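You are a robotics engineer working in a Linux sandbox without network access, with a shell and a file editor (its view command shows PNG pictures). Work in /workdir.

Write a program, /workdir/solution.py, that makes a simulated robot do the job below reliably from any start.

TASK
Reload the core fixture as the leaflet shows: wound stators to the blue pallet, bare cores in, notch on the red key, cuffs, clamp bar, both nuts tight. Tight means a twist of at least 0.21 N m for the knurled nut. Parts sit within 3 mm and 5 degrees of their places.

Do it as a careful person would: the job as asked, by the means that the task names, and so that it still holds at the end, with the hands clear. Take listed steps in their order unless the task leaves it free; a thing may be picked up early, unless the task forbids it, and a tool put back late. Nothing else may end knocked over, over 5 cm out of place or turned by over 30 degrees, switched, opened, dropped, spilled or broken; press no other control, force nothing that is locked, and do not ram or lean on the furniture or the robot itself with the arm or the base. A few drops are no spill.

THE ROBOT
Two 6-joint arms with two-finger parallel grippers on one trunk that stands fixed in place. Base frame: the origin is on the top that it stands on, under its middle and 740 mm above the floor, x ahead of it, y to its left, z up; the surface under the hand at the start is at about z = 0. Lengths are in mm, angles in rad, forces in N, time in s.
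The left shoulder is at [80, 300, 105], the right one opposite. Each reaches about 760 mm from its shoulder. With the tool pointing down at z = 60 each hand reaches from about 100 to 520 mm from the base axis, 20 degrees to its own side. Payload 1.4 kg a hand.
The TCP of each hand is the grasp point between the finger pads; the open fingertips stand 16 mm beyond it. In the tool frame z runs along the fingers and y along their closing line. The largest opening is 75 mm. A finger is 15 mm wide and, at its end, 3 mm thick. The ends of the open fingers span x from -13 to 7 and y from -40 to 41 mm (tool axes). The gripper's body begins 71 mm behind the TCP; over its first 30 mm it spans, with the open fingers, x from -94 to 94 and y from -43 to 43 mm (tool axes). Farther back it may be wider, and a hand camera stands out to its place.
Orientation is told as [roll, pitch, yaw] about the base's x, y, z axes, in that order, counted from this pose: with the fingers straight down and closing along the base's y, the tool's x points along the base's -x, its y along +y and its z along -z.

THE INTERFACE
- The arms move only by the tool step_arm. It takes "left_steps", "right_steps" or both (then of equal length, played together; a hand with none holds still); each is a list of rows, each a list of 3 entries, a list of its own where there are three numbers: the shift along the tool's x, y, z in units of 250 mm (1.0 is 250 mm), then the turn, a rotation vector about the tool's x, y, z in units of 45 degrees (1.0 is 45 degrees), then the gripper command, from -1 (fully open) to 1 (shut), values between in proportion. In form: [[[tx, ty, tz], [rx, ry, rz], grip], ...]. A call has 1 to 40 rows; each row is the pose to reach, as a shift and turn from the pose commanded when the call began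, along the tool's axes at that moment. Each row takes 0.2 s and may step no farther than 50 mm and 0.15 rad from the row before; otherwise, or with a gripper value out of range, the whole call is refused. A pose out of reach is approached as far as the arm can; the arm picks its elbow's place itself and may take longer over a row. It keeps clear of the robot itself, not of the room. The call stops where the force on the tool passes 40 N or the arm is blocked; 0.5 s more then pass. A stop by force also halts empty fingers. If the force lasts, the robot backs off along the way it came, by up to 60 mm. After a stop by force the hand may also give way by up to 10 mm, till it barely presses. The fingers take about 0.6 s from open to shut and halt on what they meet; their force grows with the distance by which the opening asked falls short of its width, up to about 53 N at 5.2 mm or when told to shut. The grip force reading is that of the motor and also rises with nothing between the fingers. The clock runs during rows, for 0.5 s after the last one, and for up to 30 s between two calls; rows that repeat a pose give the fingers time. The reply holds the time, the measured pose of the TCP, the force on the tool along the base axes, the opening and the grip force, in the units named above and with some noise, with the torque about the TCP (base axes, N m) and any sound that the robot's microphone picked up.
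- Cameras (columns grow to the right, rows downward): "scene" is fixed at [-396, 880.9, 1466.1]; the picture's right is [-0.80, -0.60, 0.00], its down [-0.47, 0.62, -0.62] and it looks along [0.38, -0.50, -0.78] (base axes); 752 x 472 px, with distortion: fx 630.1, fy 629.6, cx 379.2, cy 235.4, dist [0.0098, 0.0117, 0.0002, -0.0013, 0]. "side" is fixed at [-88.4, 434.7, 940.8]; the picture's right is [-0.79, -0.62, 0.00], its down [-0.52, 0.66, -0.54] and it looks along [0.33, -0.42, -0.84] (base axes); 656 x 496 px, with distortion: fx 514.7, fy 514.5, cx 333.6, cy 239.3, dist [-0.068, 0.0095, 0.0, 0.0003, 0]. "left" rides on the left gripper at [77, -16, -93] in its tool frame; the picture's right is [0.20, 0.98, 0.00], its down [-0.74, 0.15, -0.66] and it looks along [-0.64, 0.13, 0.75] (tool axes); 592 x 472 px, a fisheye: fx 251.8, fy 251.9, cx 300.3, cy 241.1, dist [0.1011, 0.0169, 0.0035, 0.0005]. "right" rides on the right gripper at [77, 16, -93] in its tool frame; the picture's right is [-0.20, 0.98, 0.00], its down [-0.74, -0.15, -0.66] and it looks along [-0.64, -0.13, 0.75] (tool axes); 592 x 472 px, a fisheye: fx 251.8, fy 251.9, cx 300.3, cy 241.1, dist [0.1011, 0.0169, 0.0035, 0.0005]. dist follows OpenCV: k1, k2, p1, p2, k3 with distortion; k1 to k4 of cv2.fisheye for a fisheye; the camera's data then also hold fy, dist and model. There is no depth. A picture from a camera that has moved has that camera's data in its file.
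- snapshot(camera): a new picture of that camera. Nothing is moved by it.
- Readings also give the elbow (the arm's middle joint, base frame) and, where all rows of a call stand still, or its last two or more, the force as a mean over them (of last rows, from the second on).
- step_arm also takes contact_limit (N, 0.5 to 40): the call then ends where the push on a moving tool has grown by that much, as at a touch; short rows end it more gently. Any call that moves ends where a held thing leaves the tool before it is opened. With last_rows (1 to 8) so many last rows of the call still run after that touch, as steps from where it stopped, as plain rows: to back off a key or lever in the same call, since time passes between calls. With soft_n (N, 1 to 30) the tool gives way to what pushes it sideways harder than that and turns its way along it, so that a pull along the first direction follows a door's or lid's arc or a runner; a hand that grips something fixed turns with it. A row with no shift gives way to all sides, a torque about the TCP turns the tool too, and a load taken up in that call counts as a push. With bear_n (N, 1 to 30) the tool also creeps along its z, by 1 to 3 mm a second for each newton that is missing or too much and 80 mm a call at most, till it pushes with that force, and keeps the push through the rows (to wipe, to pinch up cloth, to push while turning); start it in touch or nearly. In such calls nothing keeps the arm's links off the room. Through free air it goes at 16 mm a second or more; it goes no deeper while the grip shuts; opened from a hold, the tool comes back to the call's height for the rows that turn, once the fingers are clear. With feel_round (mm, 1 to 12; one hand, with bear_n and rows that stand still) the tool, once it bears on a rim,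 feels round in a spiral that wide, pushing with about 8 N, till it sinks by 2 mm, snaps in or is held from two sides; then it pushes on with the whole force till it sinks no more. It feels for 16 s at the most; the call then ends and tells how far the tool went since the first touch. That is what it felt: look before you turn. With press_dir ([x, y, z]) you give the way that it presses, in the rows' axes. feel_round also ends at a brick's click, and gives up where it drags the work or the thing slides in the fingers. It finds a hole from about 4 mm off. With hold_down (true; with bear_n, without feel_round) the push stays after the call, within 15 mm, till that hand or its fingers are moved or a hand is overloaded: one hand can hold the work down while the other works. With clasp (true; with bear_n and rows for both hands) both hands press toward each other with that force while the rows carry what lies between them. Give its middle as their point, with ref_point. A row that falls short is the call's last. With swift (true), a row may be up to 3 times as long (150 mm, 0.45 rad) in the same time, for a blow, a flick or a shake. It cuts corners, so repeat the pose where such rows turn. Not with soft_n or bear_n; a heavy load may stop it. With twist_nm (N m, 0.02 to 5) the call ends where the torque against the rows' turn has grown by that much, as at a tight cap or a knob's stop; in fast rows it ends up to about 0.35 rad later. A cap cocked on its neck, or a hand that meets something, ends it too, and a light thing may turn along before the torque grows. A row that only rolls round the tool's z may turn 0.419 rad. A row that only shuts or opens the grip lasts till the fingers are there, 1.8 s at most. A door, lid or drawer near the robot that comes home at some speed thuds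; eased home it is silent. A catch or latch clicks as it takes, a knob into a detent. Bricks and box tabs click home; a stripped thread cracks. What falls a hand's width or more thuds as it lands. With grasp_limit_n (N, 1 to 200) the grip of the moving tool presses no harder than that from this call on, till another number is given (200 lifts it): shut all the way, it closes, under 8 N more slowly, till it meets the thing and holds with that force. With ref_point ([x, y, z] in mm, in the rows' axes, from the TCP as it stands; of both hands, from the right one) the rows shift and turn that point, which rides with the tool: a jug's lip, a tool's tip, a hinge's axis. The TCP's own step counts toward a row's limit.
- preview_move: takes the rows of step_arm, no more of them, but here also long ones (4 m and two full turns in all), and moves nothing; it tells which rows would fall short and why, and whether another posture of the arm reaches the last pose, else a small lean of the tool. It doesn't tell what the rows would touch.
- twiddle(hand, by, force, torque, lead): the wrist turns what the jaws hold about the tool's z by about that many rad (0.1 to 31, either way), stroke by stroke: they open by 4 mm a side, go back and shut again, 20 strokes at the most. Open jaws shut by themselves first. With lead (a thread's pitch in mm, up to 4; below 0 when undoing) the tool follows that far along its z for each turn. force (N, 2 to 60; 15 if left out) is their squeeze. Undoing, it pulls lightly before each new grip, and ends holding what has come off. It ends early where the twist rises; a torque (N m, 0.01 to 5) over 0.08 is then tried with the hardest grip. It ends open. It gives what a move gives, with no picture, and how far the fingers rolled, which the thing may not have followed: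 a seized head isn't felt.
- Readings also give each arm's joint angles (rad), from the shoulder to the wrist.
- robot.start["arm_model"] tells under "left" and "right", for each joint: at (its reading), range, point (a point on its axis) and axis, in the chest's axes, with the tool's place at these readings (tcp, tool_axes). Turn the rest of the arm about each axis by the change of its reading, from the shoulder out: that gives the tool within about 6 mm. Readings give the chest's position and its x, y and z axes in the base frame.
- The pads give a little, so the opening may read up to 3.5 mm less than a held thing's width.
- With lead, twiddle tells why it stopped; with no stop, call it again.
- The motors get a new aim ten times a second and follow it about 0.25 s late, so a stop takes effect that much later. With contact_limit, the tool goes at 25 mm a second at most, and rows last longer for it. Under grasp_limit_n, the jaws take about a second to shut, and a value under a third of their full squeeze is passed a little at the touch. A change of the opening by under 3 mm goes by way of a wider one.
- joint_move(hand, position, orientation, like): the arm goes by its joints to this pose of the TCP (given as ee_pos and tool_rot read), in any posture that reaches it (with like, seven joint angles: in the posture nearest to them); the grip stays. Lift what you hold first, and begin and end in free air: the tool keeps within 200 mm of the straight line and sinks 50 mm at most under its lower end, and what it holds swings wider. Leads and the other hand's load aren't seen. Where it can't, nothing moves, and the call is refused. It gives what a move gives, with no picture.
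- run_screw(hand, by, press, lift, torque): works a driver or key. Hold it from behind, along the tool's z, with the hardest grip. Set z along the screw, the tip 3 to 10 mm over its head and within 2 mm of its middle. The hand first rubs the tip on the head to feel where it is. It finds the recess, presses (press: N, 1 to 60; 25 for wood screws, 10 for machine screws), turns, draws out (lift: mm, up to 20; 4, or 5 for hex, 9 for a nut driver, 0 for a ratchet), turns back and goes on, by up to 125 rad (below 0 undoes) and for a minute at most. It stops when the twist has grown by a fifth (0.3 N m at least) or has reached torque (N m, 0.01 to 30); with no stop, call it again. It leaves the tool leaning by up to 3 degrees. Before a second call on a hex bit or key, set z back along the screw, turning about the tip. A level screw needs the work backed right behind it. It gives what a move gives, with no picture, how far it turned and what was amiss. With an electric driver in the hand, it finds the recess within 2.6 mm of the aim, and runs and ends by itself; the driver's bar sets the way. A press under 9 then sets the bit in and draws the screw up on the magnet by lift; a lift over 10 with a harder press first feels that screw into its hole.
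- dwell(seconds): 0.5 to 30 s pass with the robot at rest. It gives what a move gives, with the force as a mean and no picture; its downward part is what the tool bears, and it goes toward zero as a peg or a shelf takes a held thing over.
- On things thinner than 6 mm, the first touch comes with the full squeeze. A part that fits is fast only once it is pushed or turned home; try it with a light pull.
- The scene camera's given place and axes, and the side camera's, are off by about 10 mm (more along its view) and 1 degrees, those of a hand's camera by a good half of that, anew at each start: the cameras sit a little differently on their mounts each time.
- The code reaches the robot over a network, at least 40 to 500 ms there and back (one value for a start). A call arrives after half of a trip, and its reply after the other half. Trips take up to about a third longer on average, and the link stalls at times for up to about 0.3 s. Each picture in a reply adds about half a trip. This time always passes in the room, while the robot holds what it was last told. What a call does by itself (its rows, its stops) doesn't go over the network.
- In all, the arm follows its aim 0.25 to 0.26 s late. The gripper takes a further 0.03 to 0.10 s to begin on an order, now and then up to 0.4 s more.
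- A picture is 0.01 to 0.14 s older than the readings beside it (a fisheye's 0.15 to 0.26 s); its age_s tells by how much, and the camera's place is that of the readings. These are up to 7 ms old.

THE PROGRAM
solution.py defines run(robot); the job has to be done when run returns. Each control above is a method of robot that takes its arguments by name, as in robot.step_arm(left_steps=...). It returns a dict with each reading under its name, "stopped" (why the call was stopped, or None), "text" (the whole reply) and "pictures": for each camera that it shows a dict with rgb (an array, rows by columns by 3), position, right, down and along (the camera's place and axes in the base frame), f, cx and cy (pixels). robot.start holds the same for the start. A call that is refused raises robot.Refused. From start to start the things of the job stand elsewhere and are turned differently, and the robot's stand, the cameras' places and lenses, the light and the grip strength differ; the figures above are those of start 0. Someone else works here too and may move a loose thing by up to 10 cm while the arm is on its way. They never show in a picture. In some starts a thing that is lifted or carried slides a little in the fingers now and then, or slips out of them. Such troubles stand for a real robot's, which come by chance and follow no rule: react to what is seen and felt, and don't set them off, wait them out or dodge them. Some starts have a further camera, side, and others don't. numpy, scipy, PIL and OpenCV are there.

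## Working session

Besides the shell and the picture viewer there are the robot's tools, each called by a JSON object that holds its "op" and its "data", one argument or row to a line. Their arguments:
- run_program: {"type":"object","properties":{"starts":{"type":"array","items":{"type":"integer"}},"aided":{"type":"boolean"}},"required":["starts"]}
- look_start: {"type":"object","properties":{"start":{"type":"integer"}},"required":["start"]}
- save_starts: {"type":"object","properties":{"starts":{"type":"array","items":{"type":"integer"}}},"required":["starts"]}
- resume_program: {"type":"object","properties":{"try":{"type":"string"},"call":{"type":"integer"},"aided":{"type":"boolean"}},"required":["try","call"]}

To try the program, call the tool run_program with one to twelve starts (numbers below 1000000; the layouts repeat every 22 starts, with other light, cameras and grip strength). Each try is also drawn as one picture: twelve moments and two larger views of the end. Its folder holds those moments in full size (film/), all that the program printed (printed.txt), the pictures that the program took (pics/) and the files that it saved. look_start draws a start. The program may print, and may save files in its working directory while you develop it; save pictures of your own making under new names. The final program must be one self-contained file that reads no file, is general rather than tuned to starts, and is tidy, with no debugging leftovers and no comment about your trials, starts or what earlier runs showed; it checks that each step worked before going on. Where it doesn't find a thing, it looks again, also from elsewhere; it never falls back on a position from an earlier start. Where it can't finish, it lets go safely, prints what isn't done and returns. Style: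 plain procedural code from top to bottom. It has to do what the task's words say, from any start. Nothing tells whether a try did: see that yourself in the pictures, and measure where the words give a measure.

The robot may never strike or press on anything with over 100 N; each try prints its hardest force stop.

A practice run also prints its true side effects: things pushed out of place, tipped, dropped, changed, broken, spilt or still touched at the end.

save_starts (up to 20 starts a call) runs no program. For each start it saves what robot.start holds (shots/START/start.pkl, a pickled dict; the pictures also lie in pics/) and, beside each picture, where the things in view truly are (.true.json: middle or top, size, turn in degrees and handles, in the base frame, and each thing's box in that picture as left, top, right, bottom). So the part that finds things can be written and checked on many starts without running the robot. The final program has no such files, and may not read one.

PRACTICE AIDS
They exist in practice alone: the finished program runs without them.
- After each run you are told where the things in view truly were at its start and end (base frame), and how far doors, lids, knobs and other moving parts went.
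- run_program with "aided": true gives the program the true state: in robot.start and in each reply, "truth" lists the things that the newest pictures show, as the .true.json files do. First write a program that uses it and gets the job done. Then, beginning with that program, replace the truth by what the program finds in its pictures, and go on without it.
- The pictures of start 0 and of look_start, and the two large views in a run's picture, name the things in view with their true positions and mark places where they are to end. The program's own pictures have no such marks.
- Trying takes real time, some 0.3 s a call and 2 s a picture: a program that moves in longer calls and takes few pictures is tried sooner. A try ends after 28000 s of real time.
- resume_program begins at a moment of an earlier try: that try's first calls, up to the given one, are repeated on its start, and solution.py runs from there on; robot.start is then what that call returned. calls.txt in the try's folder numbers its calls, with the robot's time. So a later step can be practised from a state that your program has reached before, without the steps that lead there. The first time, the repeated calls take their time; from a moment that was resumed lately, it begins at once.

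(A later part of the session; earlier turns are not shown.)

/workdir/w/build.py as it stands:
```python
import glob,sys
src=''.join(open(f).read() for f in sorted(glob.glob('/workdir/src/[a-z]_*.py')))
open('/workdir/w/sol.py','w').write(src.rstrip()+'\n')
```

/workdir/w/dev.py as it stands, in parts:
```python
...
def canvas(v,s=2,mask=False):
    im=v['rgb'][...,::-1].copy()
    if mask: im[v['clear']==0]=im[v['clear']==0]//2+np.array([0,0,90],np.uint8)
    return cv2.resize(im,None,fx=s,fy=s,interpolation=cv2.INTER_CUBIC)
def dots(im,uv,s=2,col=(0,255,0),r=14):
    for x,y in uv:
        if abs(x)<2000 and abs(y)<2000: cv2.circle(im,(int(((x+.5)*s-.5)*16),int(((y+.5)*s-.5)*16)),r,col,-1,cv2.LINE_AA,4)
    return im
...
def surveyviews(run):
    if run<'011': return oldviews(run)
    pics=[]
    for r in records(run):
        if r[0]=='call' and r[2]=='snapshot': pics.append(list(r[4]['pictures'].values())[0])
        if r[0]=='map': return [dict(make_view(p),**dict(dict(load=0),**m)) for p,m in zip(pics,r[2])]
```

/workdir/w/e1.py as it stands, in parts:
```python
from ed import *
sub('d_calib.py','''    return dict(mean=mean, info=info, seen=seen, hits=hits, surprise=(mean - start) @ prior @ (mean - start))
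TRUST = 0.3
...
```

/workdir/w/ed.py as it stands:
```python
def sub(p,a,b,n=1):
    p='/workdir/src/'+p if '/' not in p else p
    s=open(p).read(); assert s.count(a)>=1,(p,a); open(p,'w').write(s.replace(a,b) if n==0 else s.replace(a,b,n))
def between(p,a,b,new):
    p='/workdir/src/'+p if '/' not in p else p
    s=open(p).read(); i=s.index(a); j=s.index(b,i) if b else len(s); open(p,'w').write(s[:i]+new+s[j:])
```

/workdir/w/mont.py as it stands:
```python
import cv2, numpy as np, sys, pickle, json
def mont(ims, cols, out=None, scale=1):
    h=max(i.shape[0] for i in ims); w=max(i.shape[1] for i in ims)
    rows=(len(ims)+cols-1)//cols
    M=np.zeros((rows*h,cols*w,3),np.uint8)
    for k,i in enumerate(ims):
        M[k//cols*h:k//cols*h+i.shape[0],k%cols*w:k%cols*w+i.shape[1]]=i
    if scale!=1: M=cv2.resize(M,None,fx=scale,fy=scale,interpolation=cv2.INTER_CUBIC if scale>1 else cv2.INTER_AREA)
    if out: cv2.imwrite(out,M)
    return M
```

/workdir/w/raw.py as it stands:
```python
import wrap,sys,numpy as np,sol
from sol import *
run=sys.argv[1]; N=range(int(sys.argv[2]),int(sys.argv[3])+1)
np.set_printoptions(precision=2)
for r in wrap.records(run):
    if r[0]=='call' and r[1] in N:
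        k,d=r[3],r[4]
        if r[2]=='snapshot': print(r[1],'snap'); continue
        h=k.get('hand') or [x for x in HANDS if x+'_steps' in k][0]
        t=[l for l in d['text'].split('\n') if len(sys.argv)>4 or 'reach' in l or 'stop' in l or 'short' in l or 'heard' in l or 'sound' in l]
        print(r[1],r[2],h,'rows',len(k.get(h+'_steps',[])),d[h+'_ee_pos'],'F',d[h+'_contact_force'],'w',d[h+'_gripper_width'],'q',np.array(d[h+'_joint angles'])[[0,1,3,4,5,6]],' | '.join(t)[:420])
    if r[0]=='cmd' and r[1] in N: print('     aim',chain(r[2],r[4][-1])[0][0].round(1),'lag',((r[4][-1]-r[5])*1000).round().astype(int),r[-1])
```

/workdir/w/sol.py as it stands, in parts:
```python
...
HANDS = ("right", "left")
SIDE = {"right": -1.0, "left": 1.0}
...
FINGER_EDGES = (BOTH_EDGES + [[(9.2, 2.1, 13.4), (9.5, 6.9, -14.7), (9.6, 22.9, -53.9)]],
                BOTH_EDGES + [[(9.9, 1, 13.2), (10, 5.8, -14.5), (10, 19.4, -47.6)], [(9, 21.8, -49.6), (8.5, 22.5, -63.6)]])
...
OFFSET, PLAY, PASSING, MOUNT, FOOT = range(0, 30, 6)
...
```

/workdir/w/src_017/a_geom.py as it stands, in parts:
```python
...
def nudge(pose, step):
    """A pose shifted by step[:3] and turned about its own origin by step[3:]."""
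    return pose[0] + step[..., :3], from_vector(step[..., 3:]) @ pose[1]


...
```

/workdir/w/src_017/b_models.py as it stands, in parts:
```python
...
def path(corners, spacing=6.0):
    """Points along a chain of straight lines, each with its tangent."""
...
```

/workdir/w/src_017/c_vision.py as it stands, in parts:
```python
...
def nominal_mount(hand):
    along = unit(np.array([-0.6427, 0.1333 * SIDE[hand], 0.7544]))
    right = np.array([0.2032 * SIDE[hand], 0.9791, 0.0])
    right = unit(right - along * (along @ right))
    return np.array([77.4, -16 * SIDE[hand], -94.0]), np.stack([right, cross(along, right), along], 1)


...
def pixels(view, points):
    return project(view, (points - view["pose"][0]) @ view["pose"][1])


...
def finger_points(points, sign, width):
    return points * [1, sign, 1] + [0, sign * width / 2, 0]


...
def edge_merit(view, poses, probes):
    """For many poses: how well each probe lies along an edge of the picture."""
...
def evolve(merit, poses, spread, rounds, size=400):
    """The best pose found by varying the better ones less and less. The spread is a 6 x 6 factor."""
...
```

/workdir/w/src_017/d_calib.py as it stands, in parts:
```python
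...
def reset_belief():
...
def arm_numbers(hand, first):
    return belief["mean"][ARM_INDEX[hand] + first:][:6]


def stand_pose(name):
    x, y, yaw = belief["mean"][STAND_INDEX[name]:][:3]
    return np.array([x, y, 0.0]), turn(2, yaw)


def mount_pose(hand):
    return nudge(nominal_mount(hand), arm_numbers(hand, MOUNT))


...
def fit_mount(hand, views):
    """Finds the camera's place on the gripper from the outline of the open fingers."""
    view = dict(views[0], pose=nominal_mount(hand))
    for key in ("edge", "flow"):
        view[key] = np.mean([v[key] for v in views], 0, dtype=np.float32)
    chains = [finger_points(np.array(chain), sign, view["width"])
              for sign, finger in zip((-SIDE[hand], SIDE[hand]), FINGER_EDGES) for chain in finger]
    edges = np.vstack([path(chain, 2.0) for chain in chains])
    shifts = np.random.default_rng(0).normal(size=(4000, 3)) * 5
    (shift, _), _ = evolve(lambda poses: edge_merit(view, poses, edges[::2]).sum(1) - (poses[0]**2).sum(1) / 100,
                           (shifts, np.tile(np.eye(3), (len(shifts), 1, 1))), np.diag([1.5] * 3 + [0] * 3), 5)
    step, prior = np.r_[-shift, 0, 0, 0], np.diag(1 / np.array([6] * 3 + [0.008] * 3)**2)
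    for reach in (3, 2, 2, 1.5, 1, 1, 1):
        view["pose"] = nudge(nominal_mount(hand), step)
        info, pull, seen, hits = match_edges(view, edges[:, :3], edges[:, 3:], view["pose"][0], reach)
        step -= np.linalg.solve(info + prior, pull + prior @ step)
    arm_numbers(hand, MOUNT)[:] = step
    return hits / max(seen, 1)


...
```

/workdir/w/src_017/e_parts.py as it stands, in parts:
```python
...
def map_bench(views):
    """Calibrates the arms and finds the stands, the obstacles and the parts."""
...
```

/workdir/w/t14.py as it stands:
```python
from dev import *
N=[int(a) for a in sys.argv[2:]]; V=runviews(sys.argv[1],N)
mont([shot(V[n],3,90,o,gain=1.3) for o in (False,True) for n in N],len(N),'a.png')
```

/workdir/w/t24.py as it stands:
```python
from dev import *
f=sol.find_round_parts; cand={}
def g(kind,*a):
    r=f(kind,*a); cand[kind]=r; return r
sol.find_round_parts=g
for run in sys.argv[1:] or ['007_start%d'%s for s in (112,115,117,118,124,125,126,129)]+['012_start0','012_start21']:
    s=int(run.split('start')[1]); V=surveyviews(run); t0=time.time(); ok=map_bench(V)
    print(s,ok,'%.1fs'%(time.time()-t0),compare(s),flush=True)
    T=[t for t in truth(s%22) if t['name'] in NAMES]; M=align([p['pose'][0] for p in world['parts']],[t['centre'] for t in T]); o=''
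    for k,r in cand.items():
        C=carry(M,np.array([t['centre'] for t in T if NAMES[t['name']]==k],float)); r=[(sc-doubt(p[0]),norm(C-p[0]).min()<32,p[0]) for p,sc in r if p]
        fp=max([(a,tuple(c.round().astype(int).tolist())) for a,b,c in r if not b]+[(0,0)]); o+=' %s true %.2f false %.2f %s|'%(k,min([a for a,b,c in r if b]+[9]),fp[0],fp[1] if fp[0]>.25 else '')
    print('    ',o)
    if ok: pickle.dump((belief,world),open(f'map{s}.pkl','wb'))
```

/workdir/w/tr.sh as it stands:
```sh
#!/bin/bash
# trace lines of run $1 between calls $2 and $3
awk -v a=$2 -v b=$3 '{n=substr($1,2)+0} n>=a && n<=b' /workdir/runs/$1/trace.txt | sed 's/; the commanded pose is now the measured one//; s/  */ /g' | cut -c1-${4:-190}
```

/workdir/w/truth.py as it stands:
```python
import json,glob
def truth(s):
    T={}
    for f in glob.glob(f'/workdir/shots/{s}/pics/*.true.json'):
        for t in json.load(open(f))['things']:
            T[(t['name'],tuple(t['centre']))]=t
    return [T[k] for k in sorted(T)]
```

```bash
cd /workdir/w; cat dev.py | head -120; cat > t40.py <<'EOF'
from dev import *
run=sys.argv[1]
V=surveyviews(run); reset_belief(); print(len(V))
for name in ('fit_mount','find_pallet'):
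    def mk(f,name=name):
        def g(*a,**k): r=f(*a,**k); print(name,r); return r
        return g
    setattr(sol,name,mk(getattr(sol,name)))
f=sol.localise
def loc(view,*a,**k): r=f(view,*a,**k); print(' loc',view['hand'],view['tool'][0].round(),k,round(r),np.round(view['fit']),stand_pose('fixture')[0].round()); return r
sol.localise=loc
print(map_bench(V[:16]))
EOF
python t40.py 017_start227
```

```text
import build, pickle, time, sys
import numpy as np, cv2
import sol
from sol import *
from mont import mont
from truth import truth
cv2.setNumThreads(1)
np.set_printoptions(precision=2,suppress=True,linewidth=170)
def oldviews(run):
    L=pickle.load(open(f'/workdir/runs/{run}/log.pkl','rb')); o=[]
    for d in L:
        if d['kind']=='snap' and d['h'] in SIDE:
            h=d['h']; v=make_view(d['pictures'][h]); q=np.delete(np.array(d[h+'_joint angles']),2)
            v.update(hand=h,load=0,joints=q,way=np.clip((chain_angles(h,d['cmd'][h])-q)/0.004,-1,1),width=d[h+'_gripper_width']); o.append(v)
    return o
def canvas(v,s=2,mask=False):
    im=v['rgb'][...,::-1].copy()
    if mask: im[v['clear']==0]=im[v['clear']==0]//2+np.array([0,0,90],np.uint8)
    return cv2.resize(im,None,fx=s,fy=s,interpolation=cv2.INTER_CUBIC)
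def dots(im,uv,s=2,col=(0,255,0),r=14):
    for x,y in uv:
        if abs(x)<2000 and abs(y)<2000: cv2.circle(im,(int(((x+.5)*s-.5)*16),int(((y+.5)*s-.5)*16)),r,col,-1,cv2.LINE_AA,4)
    return im
def drawstands(v,s=2,mask=False):
    im=canvas(v,s,mask)
    for n in belief['stands']:
        P,T=placed_edges(stand_pose(n),SHAPES[n]['edges']); k=~hidden(P,v['pose'][0],placed_solids(stand_pose(n),SHAPES[n]['solids'])); dots(im,pixels(v,P[k]),s)
    return im
def rzmap(V,poses,r0,r1,z0,z1,st=0.25,n=24,dmax=260,S=14,free=False):
    r,z=np.meshgrid(np.arange(r0,r1,st),np.arange(z1,z0,-st)); A=np.zeros(r.shape); N=np.zeros(r.shape)
    for v,pose in (zip(V,poses) if free else [(v,p) for v in V for p in poses]):
        if norm(v['pose'][0]-pose[0])>dmax: continue
        for a in np.arange(n)*2*np.pi/n:
            e=pose[1]@[np.cos(a),np.sin(a),0]; P=pose[0]+r[...,None]*e+z[...,None]*pose[1][:,2]; c=P[len(P)//2,P.shape[1]//2]
            u=pixels(v,P); ok=sample(v['clear'],u)
            if not ok.any(): continue
            t=pixels(v,c+cross(pose[1][:,2],e))-pixels(v,c); E=sample(v['edge'],u)/64
            s=np.maximum(2*E@across(t)-norm(E),0); A+=s/(s+8)*ok; N+=ok
    A/=N+1; A=(A-A.min())/(A.max()-A.min()+1e-9)
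    im=cv2.applyColorMap((cv2.resize(A,None,fx=S*st,fy=S*st,interpolation=cv2.INTER_CUBIC).clip(0,1)*255).astype(np.uint8),cv2.COLORMAP_TURBO)
    for zz in range(int(np.ceil(z0/2))*2,int(z1),2):
        y=int((z1-zz+st/2)*S); cv2.putText(im,str(zz),(0,y+4),0,0.4,(255,255,255),1)
        for rr in range(int(np.ceil(r0/2))*2,int(r1),2): cv2.circle(im,(int((rr-r0+st/2)*S),y),1,(255,255,255),-1)
    for rr in range(int(np.ceil(r0/2))*2,int(r1),2): cv2.putText(im,str(rr),(int((rr-r0+st/2)*S)-7,10),0,0.4,(255,255,255),1)
    return im
def fitxy(V,edges,c,yaw=0,free=(0,1),sched=(6,5,4,3,2,1.5,1,1),dmax=330):
    pose=(np.array(c,float),turn(2,yaw)); free=list(free)
    for reach in sched:
        H=np.eye(6)*1e-3;b=np.zeros(6);n=g=0
        for v in V:
            if norm(v['pose'][0]-pose[0])>dmax: continue
            a,p,s,h=match_edges(v,*placed_edges(pose,edges),pose[0],reach); H+=a;b+=p;n+=s;g+=h
        x=np.zeros(6); x[free]=np.linalg.solve(H[np.ix_(free,free)],b[free]); pose=nudge(pose,x)
    return pose,g/max(n,1)
def cal005(run):
    V=oldviews(run); reset_belief()
    for h in HANDS:
        own=[v for v in V if v['hand']==h]; fit_mount(h,[v for v in own if v['width']>70])
        for v in own: mask_gripper(v,mount_pose(h))
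        hits=[localise(v,search=12000,keep=False) for v in own[:5]]; localise(own[int(np.argmax(hits))],search=12000)
        for v in own: localise(v,search=1000)
    return [v for v in V if localise(v)]
def bundle(sets,model,g0,sched=(3,3,2,2,1.5,1.5,1,1,1),vs=(1.5,0.005),anchor=True,dmax=330):
    """sets: list of dict(V, pose, F, free); model(g)->(edges, solids). Fits g, poses, views."""
    names=list(g0); g=np.array([g0[k] for k in names],float); G0=g.copy(); n=len(g)
    for reach in sched:
        E,S=model(dict(zip(names,g))); dE=[(model(dict(zip(names,g+e*1e-3)))[0][:,:3]-E[:,:3])/1e-3 for e in np.eye(n)]; dE=np.array(dE)
        N=n+6*len(sets); H=np.eye(N)*0.02; b=np.zeros(N); b[:n]=0.02*(G0-g); keep=[]; hit=np.zeros(len(E)); cnt=np.zeros(len(E))
        for i,s in enumerate(sets):
            pose=s['pose']; idx=np.r_[np.arange(n),n+6*i+np.arange(6)]
            for j in range(6):
                if j not in s['free']: H[n+6*i+j,n+6*i+j]+=1e12
            for v in s['V']:
                if norm(v['pose'][0]-pose[0])>dmax: continue
                v.setdefault('dv',np.zeros(6)); P,T=placed_edges(pose,E); cover=placed_solids(pose,S)
                k=(sample(v['clear'],pixels(v,P))>0)&~hidden(P,v['pose'][0],cover)
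                if k.sum()<10: continue
                P,T=P[k],T[k]; u=pixels(v,P); slope=(pixels(v,P[:,None]+.25*np.eye(3))-u[:,None])*4; al=(slope*T[...,None]).sum(1); nr=unit(al[:,::-1]*[1,-1])
                st=np.arange(-int(5*reach)-1,int(5*reach)+2)*.5; e=sample(v['edge'],u[:,None]+st[:,None]*nr[:,None])/64; sg=np.maximum(2*(e*across(al)[:,None]).sum(-1)-norm(e),0)
                a,c,d=sg[:,:-2],sg[:,1:-1],sg[:,2:]; me=(c>=a)*(c>d)*c/(c+5)*np.exp(-.5*(st[1:-1]/reach)**2); be=np.arange(len(P)),me.argmax(1); a,c,d=a[be],c[be],d[be]
                tr=(me[be]>0)*c**2/(c**2+9); off=np.where(tr>0,st[1:-1][be[1]]+.25*(a-d)/np.minimum(a-2*c+d,-1e-6),0); w=tr/(1+(2*off/reach)**2)/reach**2
                hit[k]+=tr*np.exp(-off**2/2); cnt[k]+=1
                gain=(slope*nr[:,None]).sum(-1); Jo=np.hstack([gain,cross(P-pose[0],gain)]); Jg=((dE[:,k]@pose[1].T)*gain).sum(-1).T; J=np.hstack([Jg,Jo]); Jc=-Jo
                pr=np.diag(1/np.array([vs[0]]*3+[vs[1]]*3)**2); Hc=(Jc.T*w)@Jc+pr; bc=(Jc.T*w)@off-pr@v['dv']
                if anchor and s.get('F') is not None:
                    Pf,Tf=placed_edges(s['F'],SHAPES['fixture']['edges']); kf=~hidden(Pf,v['pose'][0],placed_solids(s['F'],SHAPES['fixture']['solids'])); a1,b1,_,_=match_edges(v,Pf[kf],Tf[kf],pose[0],min(reach,1.5)); Hc=Hc+a1; bc=bc-b1
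                C=(Jc.T*w)@J; H[np.ix_(idx,idx)]+=(J.T*w)@J-C.T@np.linalg.solve(Hc,C); b[idx]+=(J.T*w)@off-C.T@np.linalg.solve(Hc,bc); keep.append((v,Hc,bc,C,idx,pose[0]))
        x=np.linalg.solve(H,b); g=g+x[:n]
        for i,s in enumerate(sets): s['pose']=nudge(s['pose'],x[n+6*i:n+6*i+6])
        for v,Hc,bc,C,idx,c in keep:
            d=np.linalg.solve(Hc,bc-C@x[idx]); v['dv']=v['dv']+d; v['pose']=nudge(v['pose'],lever(v['pose'][0]-c)@d)
    sd=np.sqrt(np.diag(np.linalg.inv(H)))[:n]
    print(' '.join('%s=%.2f(%.2f)'%(k,a,b_) for k,a,b_ in zip(names,g,sd)),'hit %.2f'%(hit.sum()/cnt.sum()))
    return dict(zip(names,g)),hit,cnt
def circ(r,z,x=0,y=0,n=48):
    a=np.arange(n)*2*np.pi/n; return np.stack([x+r*np.cos(a),y+r*np.sin(a),z+0*a,-np.sin(a),np.cos(a),0*a],1)
def seg(a,b,n):
    a,b=np.array(a,float),np.array(b,float); t=(np.arange(n)+.5)[:,None]/n; return np.hstack([a+(b-a)*t,np.tile(unit(b-a),(n,1))])
def rect(a,b,z,n=24,m=24): return np.vstack([seg([a,b,z],[-a,b,z],n),seg([-a,b,z],[-a,-b,z],m),seg([-a,-b,z],[a,-b,z],n),seg([a,-b,z],[a,b,z],m)])
def survey_views(run):
    V=oldviews(run); assert calibrate(V)
    for v in V: localise(v)
    for h in HANDS:
        own=[v for v in V if v['hand']==h]; bench=np.median([np.median(chroma(v['rgb'])[v['clear']>0][::9],0) for v in own],0)
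        for v in own: add_colours(v,bench)
    return V
NAMES={'small wound stator':'stator','small bare core':'core','nylon cuff':'cuff','knurled nut':'nut','clamp bar':'bar'}
def align(A,B):
    """rigid map of truth points B onto found points A (lists of xy), by icp"""
    A=np.array(A)[:,:2]; B=np.array(B)[:,:2]; R=np.eye(2); t=np.zeros(2)
    for lim in (25,15,6,4):
        D=norm((B@R.T+t)[:,None]-A[None]); k=D.min(1)<lim; a=A[D.argmin(1)[k]]; b=B[k]
        U,_,Vt=np.linalg.svd((a-a.mean(0)).T@(b-b.mean(0))); R=U@Vt; t=a.mean(0)-R@b.mean(0)
    M=np.eye(3); M[:2,:2]=R; return np.r_[t,0],M
def drawpart(im,v,kind,pose,s=2,col=(0,255,0)):
    sh=SHAPES[kind]; eye=v['pose'][0]
    if 'rings' in sh: P,_=placed_edges(facing(pose,eye)[0],outline(sh,2.5,sh['walls'][0][0]/max(norm(cross(eye-pose[0],pose[1][:,2])),40)))
    else: P,_=placed_edges(pose,sh.get('edges',sh['probes']))
    return dots(im,pixels(v,P[~hidden(P,eye,placed_solids(pose,sh['solids']))]),s,col,r=11)
prepare_shapes()
16
fit_mount 0.47839115427800843
False
```

```bash
cd /workdir/w; sed -n 120,200p dev.py; cat > t41.py <<'EOF'
from dev import *
import glob,os
ims=[]
for d in sorted(glob.glob('/workdir/runs/017*')):
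    run=os.path.basename(d); V=surveyviews(run)[:16]; reset_belief(); o=run
    for h in HANDS:
        own=[v for v in V if v['hand']==h]; s=fit_mount(h,own); o+=' %s %.2f %s'%(h,s,arm_numbers(h,MOUNT)*[1,1,1,1000,1000,1000])
        if run.endswith('227'):
            v=dict(own[0],pose=mount_pose(h),rgb=np.mean([v['rgb'] for v in own],0).astype(np.uint8))
            chains=[finger_points(np.array(c),sign,v['width']) for sign,f in zip((-SIDE[h],SIDE[h]),FINGER_EDGES) for c in f]
            E=np.vstack([path(c,2.0) for c in chains]); im=canvas(v,1); im=cv2.convertScaleAbs(canvas(v,2),alpha=1.8); ims.append(dots(im,pixels(v,E[:,:3]),2)[330:])
    print(o)
mont(ims,1,'a.png')
EOF
python t41.py
```

```text
prepare_shapes()
def compare(s,verbose=True):
    T=[t for t in truth(s%22) if t['name'] in NAMES]; P=world['parts']; M=align([p['pose'][0] for p in P],[t['centre'] for t in T]); out=[]; used=set()
    for t in T:
        c=carry(M,np.array([t['centre']]))[0]; k=NAMES[t['name']]; c[2]-=16*(k=='bar'); C=[p for p in P if p['kind']==k and norm(p['pose'][0]-c)<20]
        if not C: out.append('MISS %s %s'%(k,t['centre'])); continue
        p=C[0]; used.add(id(p)); e=p['pose'][0]-c; dt=np.degrees(tilt_of(p['pose']))-t['tilt']; dy=0
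        if k=='core': dy=(np.degrees(heading_of(p['pose'])-heading_of(M))-t['yaw']-90+180)%360-180
        if norm(e)>3 or abs(dt)>6 or abs(dy)>3 or p['score']<.45: out.append('%s s%.2f e%s dt%d dy%d'%(k,p['score'],e.round().astype(int).tolist(),dt,dy))
    out+=['FALSE %s %s %.2f'%(p['kind'],p['pose'][0].round(),p['score']) for p in P if id(p) not in used]
    return '; '.join(out)
def plan_picture(scale=1):
    im=np.zeros(BENCH.shape[:2]+(3,),np.uint8); im[...]=np.clip(world['room'],0,60)[...,None]*2; im[world['room']==0]=(0,0,255)
    im[nearest(BENCH+6*UP,all_solids())<2]=(0,160,0); im[nearest(BENCH+17*UP,all_solids())<0]=(0,255,255)
    return np.ascontiguousarray(im[::-1,::-1])
from wrap import records
def runviews(run,want=None):
    """views of a logged run by call number, with state and fits"""
    pics={}; V={}
    for r in records(run):
        if r[0]=='call' and r[2]=='snapshot' and (want is None or r[1] in want): pics[r[1]]=list(r[4]['pictures'].values())[0]
        if r[0]=='map': room=r[3]['world'].get('room')
        if r[0]=='look' and r[1] in pics:
            v=make_view(pics.pop(r[1])); v.update(r[3],state=r[4],fits=[],n=r[1]); belief.update(r[4]['belief']); aim_view(v); v['mount']=mount_pose(v['hand']); mask_gripper(v,v['mount']); add_colours(v,r[4]['world'][v['hand']]); V[r[1]]=v
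        if r[0]=='fit' and r[1] in V: V[r[1]]['fits'].append(r[2:])
    return V
def use(v): belief.update(v['state']['belief']); world.update(v['state']['world']); arms.update(v['state']['arms'])
def shot(v,s=3,half=100,over=True,stands=True,at=None,gain=1):
    use(v); im=drawstands(v,s) if over and stands else canvas(v,s); c=np.array([296,236.])
    for kind,pose,score,held in v['fits']:
        if held: pose=compose(v['tool'],pose)
        c=pixels(v,pose[0])
        if over: drawpart(im,v,kind,pose,s,(255,0,255))
    if at is not None: c=pixels(v,at)
    x,y=np.clip(c,half,[592-half,472-half]).astype(int); im=im[(y-half)*s:(y+half)*s,(x-half)*s:(x+half)*s].copy()
    if gain!=1: im=(255*(im/255.)**(1/gain)).astype(np.uint8)
    cv2.putText(im,str(v['n']),(5,20),0,.7,(0,255,255),2); return im
def surveyviews(run):
    if run<'011': return oldviews(run)
    pics=[]
    for r in records(run):
        if r[0]=='call' and r[2]=='snapshot': pics.append(list(r[4]['pictures'].values())[0])
        if r[0]=='map': return [dict(make_view(p),**dict(dict(load=0),**m)) for p,m in zip(pics,r[2])]
017_start220 right 0.96 [ 3.  -1.8  2.3 -3.9 12.  -1.7] left 0.94 [ 5.3 -4.1 -4.2  3.9 10.   6.1]
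017_start221 right 0.96 [ 1.8  1.9  3.  -0.2 -1.  -0.8] left 0.96 [-5.5  2.1  4.3 -2.2  7.  -0.2]
017_start222 right 0.95 [ 0.7  0.7 -0.2 -5.3  6.8 -2.5] left 0.92 [ 6.4  6.2 -8.8 -3.7 -0.9 -1.9]
017_start223 right 0.96 [-1.5  0.2  2.2 -2.3  3.3 -2.7] left 0.95 [ 8.5 -2.6 -4.5  5.6  0.9 -1.8]
017_start224 right 0.93 [ 7.6 -1.3 -8.3  0.2  7.8 -3.9] left 0.96 [-5.2 -2.1  6.8  3.1  0.9  7.2]
017_start225 right 0.96 [ 0.9  1.2  6.2 -4.5  8.  -5.1] left 0.97 [ 3.6 -2.3  2.8  9.2  0.9  4.6]
017_start226 right 0.95 [ 9.8  2.1 -2.2 -8.7  1.4 -6.6] left 0.96 [ 6.6  3.2  1.8 -4.1 -1.9  0.3]
017_start227 right 0.48 [-12.5   3.3   0.2  -0.7  -1.7  -0.2] left 0.96 [ 2.3 -1.1  3.2  1.7  7.8  7.5]
017_start228 right 0.96 [-2.9 -1.3  3.3  7.2 14.6 -9.5] left 0.95 [ 0.5  2.5  2.7  3.4 13.  -3.3]
017_start229 right 0.93 [ 11.3   1.9  -4.6  -7.7  10.8 -10.3] left 0.91 [  4.    0.7 -10.4  12.6   1.1  -3.6]
```

View /workdir/w/a.png

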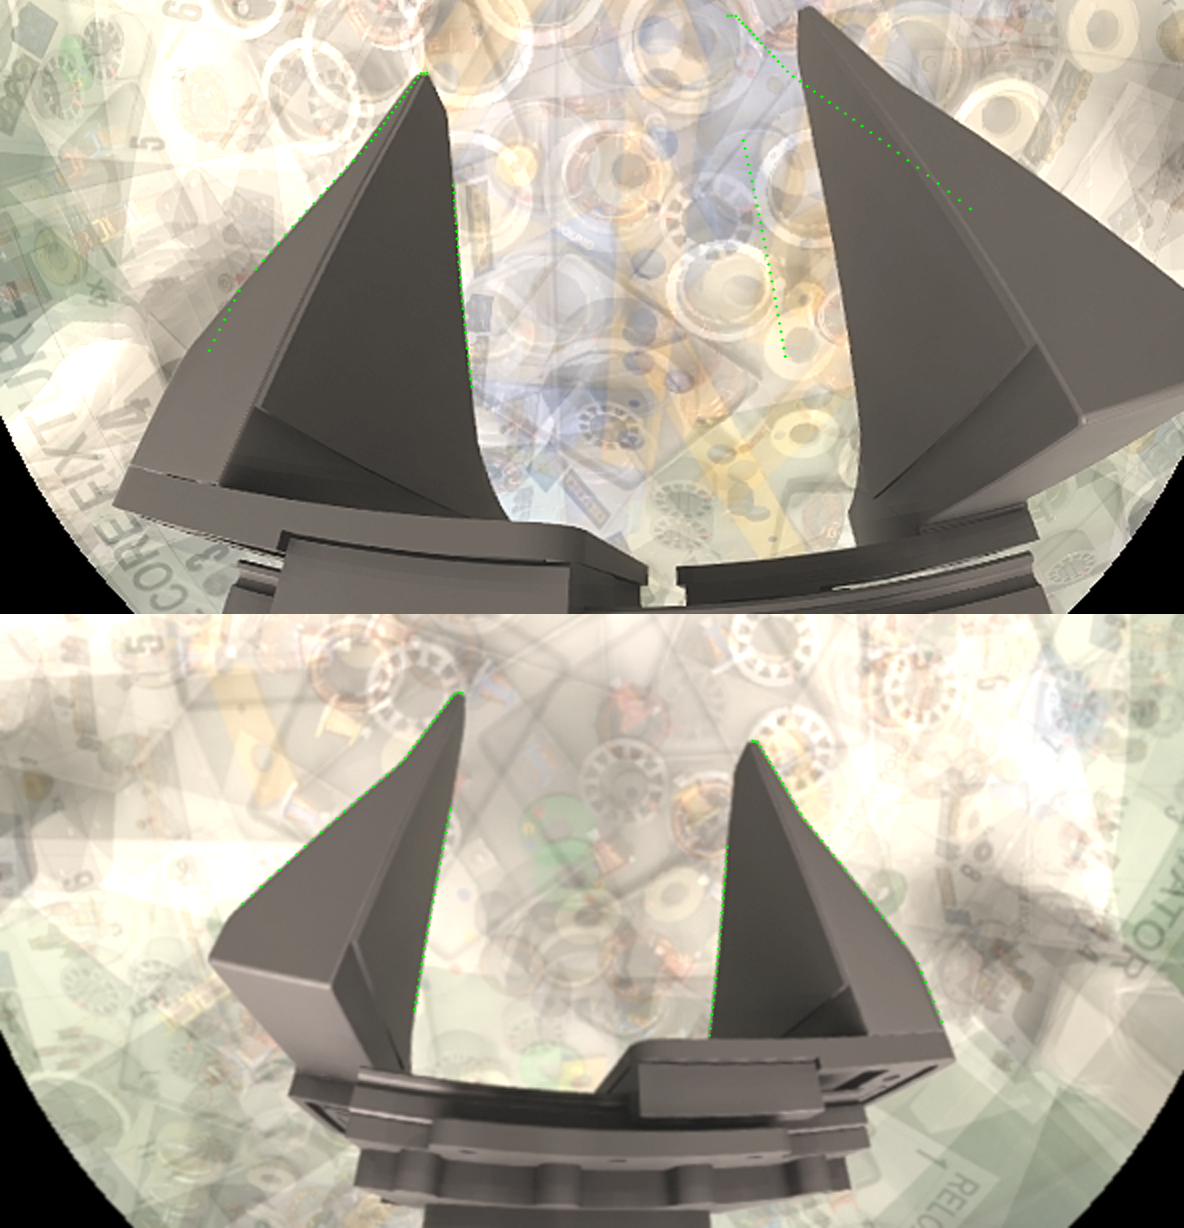

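```bash
cd /workdir/w; python - <<'EOF'
from ed import *
between('d_calib.py','    shifts = np.random.default_rng(0).normal(size=(4000, 3)) * 5','    for reach in (3, 2, 2, 1.5, 1, 1, 1):','''    factor = np.zeros((6, 6))
    factor[:3, :3], factor[3:, 3:] = view["pose"][1] * [6, 6, 14], 0.01 * np.eye(3)
    poses = nudge((np.zeros(3), np.eye(3)), np.random.default_rng(0).normal(size=(24000, 6)) * [1, 1, 1, 0, 0, 0] @ factor.T)
    (shift, _), _ = evolve(lambda poses: edge_merit(view, poses, edges[::2]).sum(1), poses, np.diag([1.5] * 3 + [0] * 3), 6)
    step, prior = np.r_[-shift, 0, 0, 0], np.linalg.inv(factor @ factor.T)
''')
EOF
python - <<'EOF'
import re
s=open('/workdir/w/t41.py').read()
s=s.replace("glob.glob('/workdir/runs/017*'))","glob.glob('/workdir/runs/017*')+glob.glob('/workdir/runs/015*')+glob.glob('/workdir/runs/007*'))").replace("s=fit_mount(h,own); o+=' %s %.2f %s'%(h,s,arm_numbers(h,MOUNT)*[1,1,1,1000,1000,1000])","s=fit_mount(h,[v for v in own if v['width']>70]); m=arm_numbers(h,MOUNT); o+=' %s %.2f %s %s'%(h,s,(m[:3]@nominal_mount(h)[1]).round(1),(m[3:]*1000).round())")
open('/workdir/w/t41.py','w').write(s)
EOF
time python t41.py
```

```text
007_start112 right 0.93 [  0.3  -0.2 -11.4] [-3.  9. -2.] left 0.93 [ -0.2   1.1 -14.9] [ 6. -2.  1.]
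007_start115 right 0.96 [ 1.1 -0.2  8.7] [ 2.  6. -4.] left 0.94 [ 4.7  3.5 -2.6] [-4.  5.  3.]
007_start117 right 0.95 [-1.6 -7.8  8. ] [-10.  10.  -4.] left 0.93 [ 6.5  1.  -7. ] [-9.  9.  3.]
007_start118 right 0.96 [ 0.  -0.9 -0.1] [-5. -4.  0.] left 0.94 [ 2.7 -2.5 -5.4] [-4.  6.  2.]
007_start124 right 0.96 [-4.  -3.1  3.6] [-7.  5. -3.] left 0.94 [-1.3 -2.  -9.8] [-8. 11.  6.]
007_start125 right 0.95 [ 1.6 -1.3 -6.2] [-15.  -4.   1.] left 0.92 [  1.1   2.4 -11.6] [-1.  3. -6.]
007_start126 right 0.95 [ 4.9 -1.1 -5.3] [-9.  4. -9.] left 0.94 [  1.2  -4.6 -13. ] [1. 2. 8.]
007_start129 right 0.93 [-2.7  5.  -9.2] [ 1.  1. -3.] left 0.95 [-0.7 -1.9 -5.7] [-3. -4. -1.]
015_start100 right 0.96 [ 1.5 -5.2  2.4] [-10.   8.  -1.] left 0.96 [ 6.2 -5.2  0.1] [-10.   6.   1.]
015_start101 right 0.96 [-1.9 -1.1  8.4] [-2.  9. -7.] left 0.97 [ 4.1 -1.7  1.6] [ 4.  1. -2.]
015_start110 right 0.94 [-6.4 -2.7  1.9] [ 0. 12. -4.] left 0.93 [3.7 0.6 2.5] [-5.  9.  6.]
015_start131 right 0.95 [-8.4 -6.8  8.9] [-1. 10.  5.] left 0.96 [ 1.6 -0.7 12.6] [-4.  4. -7.]
015_start134 right 0.90 [  0.4   5.5 -13.9] [-15.   8.  -3.] left 0.93 [3.3 2.8 0.7] [-3. -1. -4.]
017_start220 right 0.96 [-2.4 -3.3 -0. ] [-4. 13. -2.] left 0.94 [-2.8 -1.7 -7.2] [ 4. 11.  7.]
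017_start221 right 0.96 [ 1.5 -3.6  0.9] [-0. -1. -1.] left 0.96 [0.9 1.6 7. ] [-2.  7. -0.]
017_start222 right 0.95 [ 0.4 -0.4 -0.7] [-6.  7. -3.] left 0.92 [  7.3   2.  -10. ] [-4. -1. -3.]
017_start223 right 0.96 [ 0.4 -0.4  2.6] [-3.  3. -3.] left 0.95 [-0.8 -3.7 -9.2] [ 6.  1. -2.]
017_start224 right 0.93 [ -3.    0.1 -11.1] [ 0.  9. -5.] left 0.96 [-3.  -0.9  8.2] [4. 1. 9.]
017_start225 right 0.96 [ 0.9 -4.9  4. ] [-5.  8. -6.] left 0.97 [-1.4 -4.8 -0.5] [10.  1.  6.]
017_start226 right 0.95 [-0.1 -6.1 -8.3] [-9.  1. -8.] left 0.96 [ 4.5 -5.6 -2.4] [-4. -2.  0.]
017_start227 right 0.97 [-2.   3.4 32.7] [ 7. -6. -4.] left 0.96 [-0.5 -4.   0.8] [2. 8. 9.]
017_start228 right 0.96 [-0.9  0.3  4.4] [  7.  16. -11.] left 0.95 [ 2.5 -1.7  2. ] [ 3. 14. -4.]
017_start229 right 0.93 [ -0.8  -5.4 -11.1] [ -8.  13. -13.] left 0.91 [  1.6   4.  -10.4] [13.  1. -3.]
real	0m46.636s
user	0m51.173s
sys	0m0.716s
```

```bash
cd /workdir/w; sed -i 's/view\["pose"\]\[1\] \* \[6, 6, 14\]/view["pose"][1] * [7, 7, 16]/; s/size=(24000, 6)/size=(32000, 6)/' ../src/d_calib.py; sed -i 's/V=surveyviews(run); t0/V=surveyviews(run)[:16]; reset_belief(); t0/' t24.py; python t24.py 017_start227; ./tr.sh 017_start228 336 400
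```

```text
227 True 23.3s MISS stator [444.0, -577.0, 28.0]
      stator true 0.15 false 0.00 | core true 0.58 false 0.00 | cuff true 0.74 false 0.12 | nut true 0.73 false 0.00 |
[337] find True s0.57 d [-3.5 -0.1 2.7] r [-12.2 26. -2.6] t0 loc[95. 48. 1.] T[358 152 12] y-79 t48
[337] plan nut [345.7 154.6 9.5] t0 y-178 left c1 seat ('nut', 1) th0.0 
[339] shut at [-1.5 -0.2 -0.3]
[340] width 27.9
[343] hold s0.53 d [-2.2 -0.3 -0.6] r [ -1. -23.5 1.7] loc[118. 98. 0.] now [ 0.2 1.6 31.4] r[ 6 -34 164]
[345] hold s0.56 d [-2. -0.2 0.2] r [ -1.4 -24.2 1.7] loc[140. 111. 0.] now [-2. 0.9 28.8] r[ 2 -1 169]
[348] wobble True [ 1. -4.6 5.7] r[ 0 2 169] F [-1.8 -1.9 1. ] w27.8
[349] turn True h3.0 by4.2 [1.5 5.9 6.4] Tz0.04 w27.4 T[245 208 92] y104 t24
[350] turn True h14.0 by0.0 [-1. 1.4 13.3] Tz0.00 w27.4 T[242 203 99] y103 t26
[350] start_nut False
[354] hold s0.56 d [-2.3 -0.1 0.8] r [ -1.6 -24.5 1.6] loc[205. 159. 1.] now [-1.6 -1.3 31.4] r[ 0 1 -171]
[357] wobble True [ 3.1 -3.8 5.4] r[ 1 -2 -171] F [-0.9 -1.2 -0.6] w27.6
[358] turn True h3.0 by1.7 [-3. -3.8 6.1] Tz0.03 w27.4 T[244 202 92] y-95 t23
[359] turn True h14.0 by0.0 [ 0.9 0.1 12.1] Tz0.07 w27.4 T[248 206 97] y-96 t25
[359] start_nut False
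[362] hold s0.55 d [-2.6 -0.1 1.1] r [ -1.7 -24.9 1.6] loc[205. 159. 1.] now [-2.4 0.3 30.4] r[ 0 1 -171]
[365] wobble True [ 2.3 -3.2 5.6] r[ 1 -2 -171] F [-1.4 -0.4 1.2] w27.0
[366] turn True h3.0 by1.7 [-0.8 -3.6 6.6] Tz0.02 w26.9 T[247 201 93] y-94 t23
[367] turn True h14.0 by0.0 [ 1.2 0.2 11.2] Tz0.05 w26.9 T[249 206 97] y-96 t24
[367] start_nut False
[370] hold s0.70 d [-2.8 0.1 0.5] r [ -1.9 -25.2 1.6] loc[153. 121. 0.] now [ 3.4 -0.8 28.5] r[-7 -7 -1]
[373] wobble True [ 2.9 -4.6 3.4] r[-1 -1 -1] F [-1. 0.3 1.4] w26.9
[374] turn True h3.0 by1.6 [-1.5 -6.9 2.7] Tz0.06 w26.9 T[241 196 89] y82 t25
[375] turn True h14.0 by0.0 [-0.8 -0.4 11.5] Tz0.00 w26.9 T[241 203 97] y82 t24
[375] start_nut False
[376] SET_DOWN
[376] SPARE_GOAL
[378] hold s0.52 d [-2.5 0.2 0.6] r [ -1.8 -25.9 1.6] loc[92. 56. 1.] now [-123.6 -311.9 -45.2] r[ -11 9 -100]
[381] plan nut [ 110. -110. 9.] t0 y-20 left c0 seat ('nut', 1) th0.0 
[383] find True s0.52 d [ 1. -4.5 -0.1] r [19.9 44.5 1.6] t49 loc[170. 104. 0.] T[ 118 -113 12] y76 t49
[383] plan nut [ 111. -114.5 8.9] t49 y-15 right c17 seat None th0.8 [ 110. -110. 9.] t0 y110
[386] find True s0.63 d [0.2 2. 2.9] r [-0.5 1.3 1.1] t50 loc[164. 106. 2.] T[ 118 -113 12] y76 t49
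[386] plan nut [ 111.2 -112.5 11.8] t50 y-15 right c12 seat None th0.8 [ 110. -110. 9.] t0 y110
[389] shut at [-1.5 -0.3 1.1]
[390] width 26.7
[391] SET_DOWN
[393] hold s0.51 d [-2.6 -0.2 3.7] r [ 0.6 5.2 -0.6] loc[190. 75. 1.] now [-2.9 -0.1 24.3] r[-6 -2 0]
[396] plan nut [ 110. -110. 9.] t0 y110 left c0 seat ('nut', 1) th0.0 
[399] find True s0.51 d [-3.4 1. -0.1] r [-3.8 1.9 0.1] t4 loc[169. 97. 1.] T[ 113 -109 9] y-153 t0
[399] plan nut [ 106.6 -109. 8.9] t4 y110 left c-4 seat ('nut', 1) th0.0 
```

```bash
cd /workdir/w; ./tr.sh 017_start221 192 262 150;  python raw.py 017_start223 123 125; python raw.py 017_start228 73 75; python raw.py 017_start229 291 294
```

```text
[194] find True s0.79 d [0.7 1. 0.5] r [-0. 0. -0.] t0 loc[20. 16. 0.] T[482 147 9] y-37 t0
[194] plan cuff [481.9 134.4 8.9] t0 y-43 left c0 seat ('cuff', 3) th0.0 
[197] shut at [2. 0.7 2.6]
[198] width 0.0
[200] PICK FAILED
[200] plan cuff [481.9 134.4 8.9] t0 y-43 left c5 seat ('cuff', 3) th0.0 
[202] find False s0.03 d [0. 0. 0.] r [0. 0. 0.] t0 loc[9. 7. 0.] T[525 98 9] y-38 t0
[202] SEARCH_NEAR
[202] discover cuff ['[328.6 -41.2 8.7] t0 y-148 s0.84', '[523.5 84.8 8.5] t0 y-69 s0.75']
[202] plan cuff [523.5 84.8 8.5] t0 y-69 left c4 seat ('cuff', 2) th0.3 
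[204] find True s0.83 d [-2.1 -0.5 -0.4] r [-0. -0. 0.] t0 loc[0. 0. 0.] T[525 98 9] y-38 t0
[204] plan cuff [521.4 84.3 8.1] t0 y-69 left c-0 seat ('cuff', 2) th0.3 
[211] shut at [-4.1 0.5 -4.8]
[212] width 50.5
[215] hold s0.66 d [-5.2 0.2 -3.9] r [-0.1 -0.8 0. ] loc[222. 142. 0.] now [-2.2 1.4 25.9] r[0 0 0]
[218] wobble True [ 0.8 -0.4 4. ] r[-1 -1 0] F [-3.2 4. 1.8] w50.5
[221] hold s0.39 d [-4.9 -0.2 -7.3] r [ 0.1 -4.8 0. ] loc[227. 141. 1.] now [-1.2 2.6 33.4] r[-4 0 0]
[224] wobble True [0.4 0.3 6.5] r[-1 -1 0] F [ 1.8 -2.7 5.7] w50.5
[227] hold s0.61 d [-5.3 0.2 -4.2] r [ 0.2 -1.8 0. ] loc[232. 154. 0.] now [-0.1 0.5 25.3] r[4 0 0]
[230] wobble True [ 0.8 -4.7 6.3] r[-2 -1 0] F [-1.9 5. 2.3] w50.5
[233] hold s0.67 d [-5.5 0.3 -4.2] r [ 0.2 -1.5 0.1] loc[232. 141. 3.] now [-1. 4.4 25.1] r[1 0 0]
[236] wobble True [ 0.9 -0.6 4. ] r[-1 -1 0] F [-2.9 4.5 1.4] w50.5
[237] SET_DOWN
[237] SPARE_GOAL
[239] hold s0.77 d [-5.7 0.3 -4. ] r [ 0.2 -1.7 0. ] loc[29. 20. 0.] now [179.6 367.2 -18.5] r[11 1 1]
[242] plan cuff [328.6 -41.2 8.7] t0 y-148 right c9 seat ('cuff', 2) th0.0 
[245] find True s0.79 d [-1.3 -1.7 0.5] r [ 0. -0.1 0. ] t0 loc[178. 147. 1.] T[333 -33 9] y-99 t0
[245] plan cuff [327.2 -42.9 9.2] t0 y-148 right c3 seat ('cuff', 2) th0.0 
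[247] shut at [ 0.5 -0.4 0.9]
[248] width 50.6
[251] hold s0.59 d [-1.4 -0.3 2.3] r [ 0.2 -1.2 -0. ] loc[154. 119. 2.] now [ 0.3 -0.1 27.3] r[1 0 0]
[254] wobble True [-0.2 -0.5 -0.4] r[0 0 0] F [-2.3 -2.9 -0.1] w50.6
[257] SEATED cuff s0.69 [-0.1 -0.2 0.4] [ 1.1 -0.6 0. ] loc[220. 158. 2.] T[245 -38 58] y-32 t0
[257] plan cuff [420. 320. 8.5] t0 y-120 left c1 seat ('cuff', 3) th0.0 
[260] find True s0.74 d [-4.9 3.2 0.2] r [ 0. 0. -0.] t0 loc[0. 0. 0.] T[409 336 9] y-88 t0
[260] plan cuff [415.1 323.2 8.7] t0 y-120 left c-4 seat ('cuff', 3) th0.0 
[262] shut at [ 0.5 -1.9 -0.6]
123 step_arm left rows 4 [40.7, 108.8, 32.5] F [0.5, -1.2, -0.5] w 0.2 q [ 1.41 -0.34  2.49  0.95  1.53  1.71] 
     aim [ 40.3 108.3  33.5] lag [ 0 -6  1 -1 -3  0] True
124 step_arm left rows 4 [41.5, 108.9, 32.6] F [-0.6, -0.8, 0.5] w 70.3 q [ 1.4  -0.34  2.49  0.95  1.53  1.71] 
     aim [ 40.3 108.3  33.5] lag [ 5 -5  1 -2 -2  1] True
125 step_arm left rows 7 [40.8, 110.5, 84.4] F [0.3, 1.1, -2.4] w 70.3 q [ 1.41 -0.41  2.32  1.19  1.53  1.71] 
     aim [ 39.5 107.8  89.8] lag [ -2  -5 -15   7 -13   0] True
73 step_arm right rows 2 [314.7, 161.2, 94.2] F [0.7, 1.2, 0.2] w 69.5 q [1.11 0.76 0.93 0.98 1.82 0.39] 
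     aim [312.7 161.7  83.2] lag [  6   9  25 -19  11  13] True
74 step_arm right rows 6 [312.6, 157.9, 39.5] F [2.7, 6.2, 0.8] w 69.5 q [1.11 0.76 1.14 0.78 1.82 0.39] 
     aim [313.9 160.4  51.7] lag [  0 -20  -5  -1   1   1] True
75 step_arm right rows 6 [313.2, 161.4, 94.1] F [-2.7, -7.4, -3.3] w 69.5 q [1.12 0.77 0.93 0.98 1.83 0.4 ] 
     aim [310.7 160.8  85.7] lag [  6  22 -12  17   8  10] True
291 snap
292 step_arm left rows 4 [202.2, 160.5, 109.9] F [-0.9, -1.1, 1.0] w 26.8 q [ 0.57 -0.31  2.14  1.38  1.56  2.04] 
     aim [203.2 159.9 106.6] lag [ -4   7   9 -13  -4   2] True
293 step_arm left rows 21 [195.5, 161.3, 111.1] F [1.5, -0.9, 1.2] w 26.8 q [ 0.57 -0.35  2.17  1.38  1.55  2.04] left hand out of reach, approached as far as the arm can: row 6 (row 6: joint 6 at its end (1 is at the shoulder); short by 12.0 mm and 0.017 rad)
     aim [197.7 157.4 102.2] lag [  6  34  14 -31  -6   6] False
294 step_arm left rows 4 [191.3, 161.2, 130.0] F [-1.8, 1.3, -3.3] w 26.8 q [ 0.58 -0.34  2.09  1.47  1.54  2.04] 
     aim [195.9 158.9 135.9] lag [ -5   9 -29   6  -2  -4] True
```

```bash
cd /workdir/w; ./tr.sh 017_start228 68 82; python raw.py 017_start221 203 212; python t14.py 017_start228 337 343 383 386; cp a.png b.png
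```

```text
[70] SEATED stator s0.74 [ 0.1 0.2 -0.5] [-1.8 -0.8 0. ] loc[239. 158. 1.] T[ 241 -193 35] y-120 t0
[70] plan stator [311.7 165.1 34.8] t36 y-128 right c5 seat ('stator', 0) th0.1 
[72] find True s0.64 d [ 0.5 -0.1 -0.7] r [-0.4 -0.4 -0.4] t36 loc[217. 156. 1.] T[323 163 34] y51 t36
[72] plan stator [312.3 165. 34.1] t36 y-128 right c0 seat ('stator', 0) th0.1 
[75] PICK FAILED
[75] plan stator [149.2 197.5 25.7] t0 y-92 left c5 seat ('stator', 1) th0.2 
[78] find True s0.59 d [ 0.3 0.1 -1.2] r [-0. -0. -0.] t0 loc[462. 261. 0.] T[160 197 25] y-109 t0
[78] plan stator [149.5 197.6 24.5] t0 y-92 left c0 seat ('stator', 1) th0.2 
[81] shut at [1.3 0.6 0.6]
[82] width 55.3
203 step_arm left rows 12 [525.4, 102.8, 77.0] F [-5.7, 3.0, -1.7] w 65.9 q [ 0.39  1.    0.52  1.36  1.49 -0.25] 
     aim [528.4 101.5  71. ] lag [ -6  -2  30 -35 -14  17] True
204 snap
205 step_arm left rows 2 [519.1, 104.2, 57.9] F [6.8, -3.4, 1.7] w 65.9 q [ 0.39  0.96  0.68  1.27  1.48 -0.24] 
     aim [521.9 102.3  71.6] lag [ -3 -38  19 -23 -10  10] True
206 step_arm left rows 7 [518.9, 104.2, 17.7] F [7.5, -3.1, 0.8] w 65.9 q [ 0.39  0.92  0.91  1.07  1.48 -0.24] 
     aim [521.5 102.8  29.4] lag [ -2 -33  16 -18  -5   9] True
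207 step_arm left rows 2 [519.1, 104.1, 17.5] F [5.5, -3.5, -0.8] w 65.9 q [ 0.39  0.92  0.91  1.07  1.48 -0.24] 
     aim [521.1 103.3  32. ] lag [  0 -28  -4   4   1   0] True
208 step_arm left rows 2 [519.1, 104.1, 17.6] F [3.9, -1.4, 0.2] w 65.9 q [ 0.39  0.92  0.91  1.07  1.48 -0.24] 
     aim [521.5 103.1  32.9] lag [  0 -32   0   0   0   0] True
209 step_arm left rows 2 [519.1, 104.1, 17.8] F [3.8, -1.1, -0.9] w 65.9 q [ 0.39  0.92  0.91  1.07  1.48 -0.24] 
     aim [521.6 103.1  33.9] lag [  0 -34   1  -1   0   0] True
210 step_arm left rows 2 [519.4, 104.3, 18.0] F [0.8, 0.2, -2.2] w 65.9 q [ 0.39  0.92  0.91  1.07  1.48 -0.24] 
     aim [521.7 103.   34.9] lag [  1 -37   3  -2   0   1] True
211 step_arm left rows 2 [519.3, 104.2, 19.7] F [3.5, -2.0, -0.5] w 65.9 q [ 0.39  0.91  0.91  1.07  1.48 -0.24] 
     aim [522.1 103.2  35.8] lag [  0 -29  -9   6  -1  -1] True
212 step_arm left rows 4 [519.6, 104.4, 19.9] F [2.3, -0.4, 0.8] w 50.5 q [ 0.39  0.91  0.91  1.07  1.48 -0.24] 
     aim [522.1 103.2  35.8] lag [  0 -30  -6   4  -1   0] True
```

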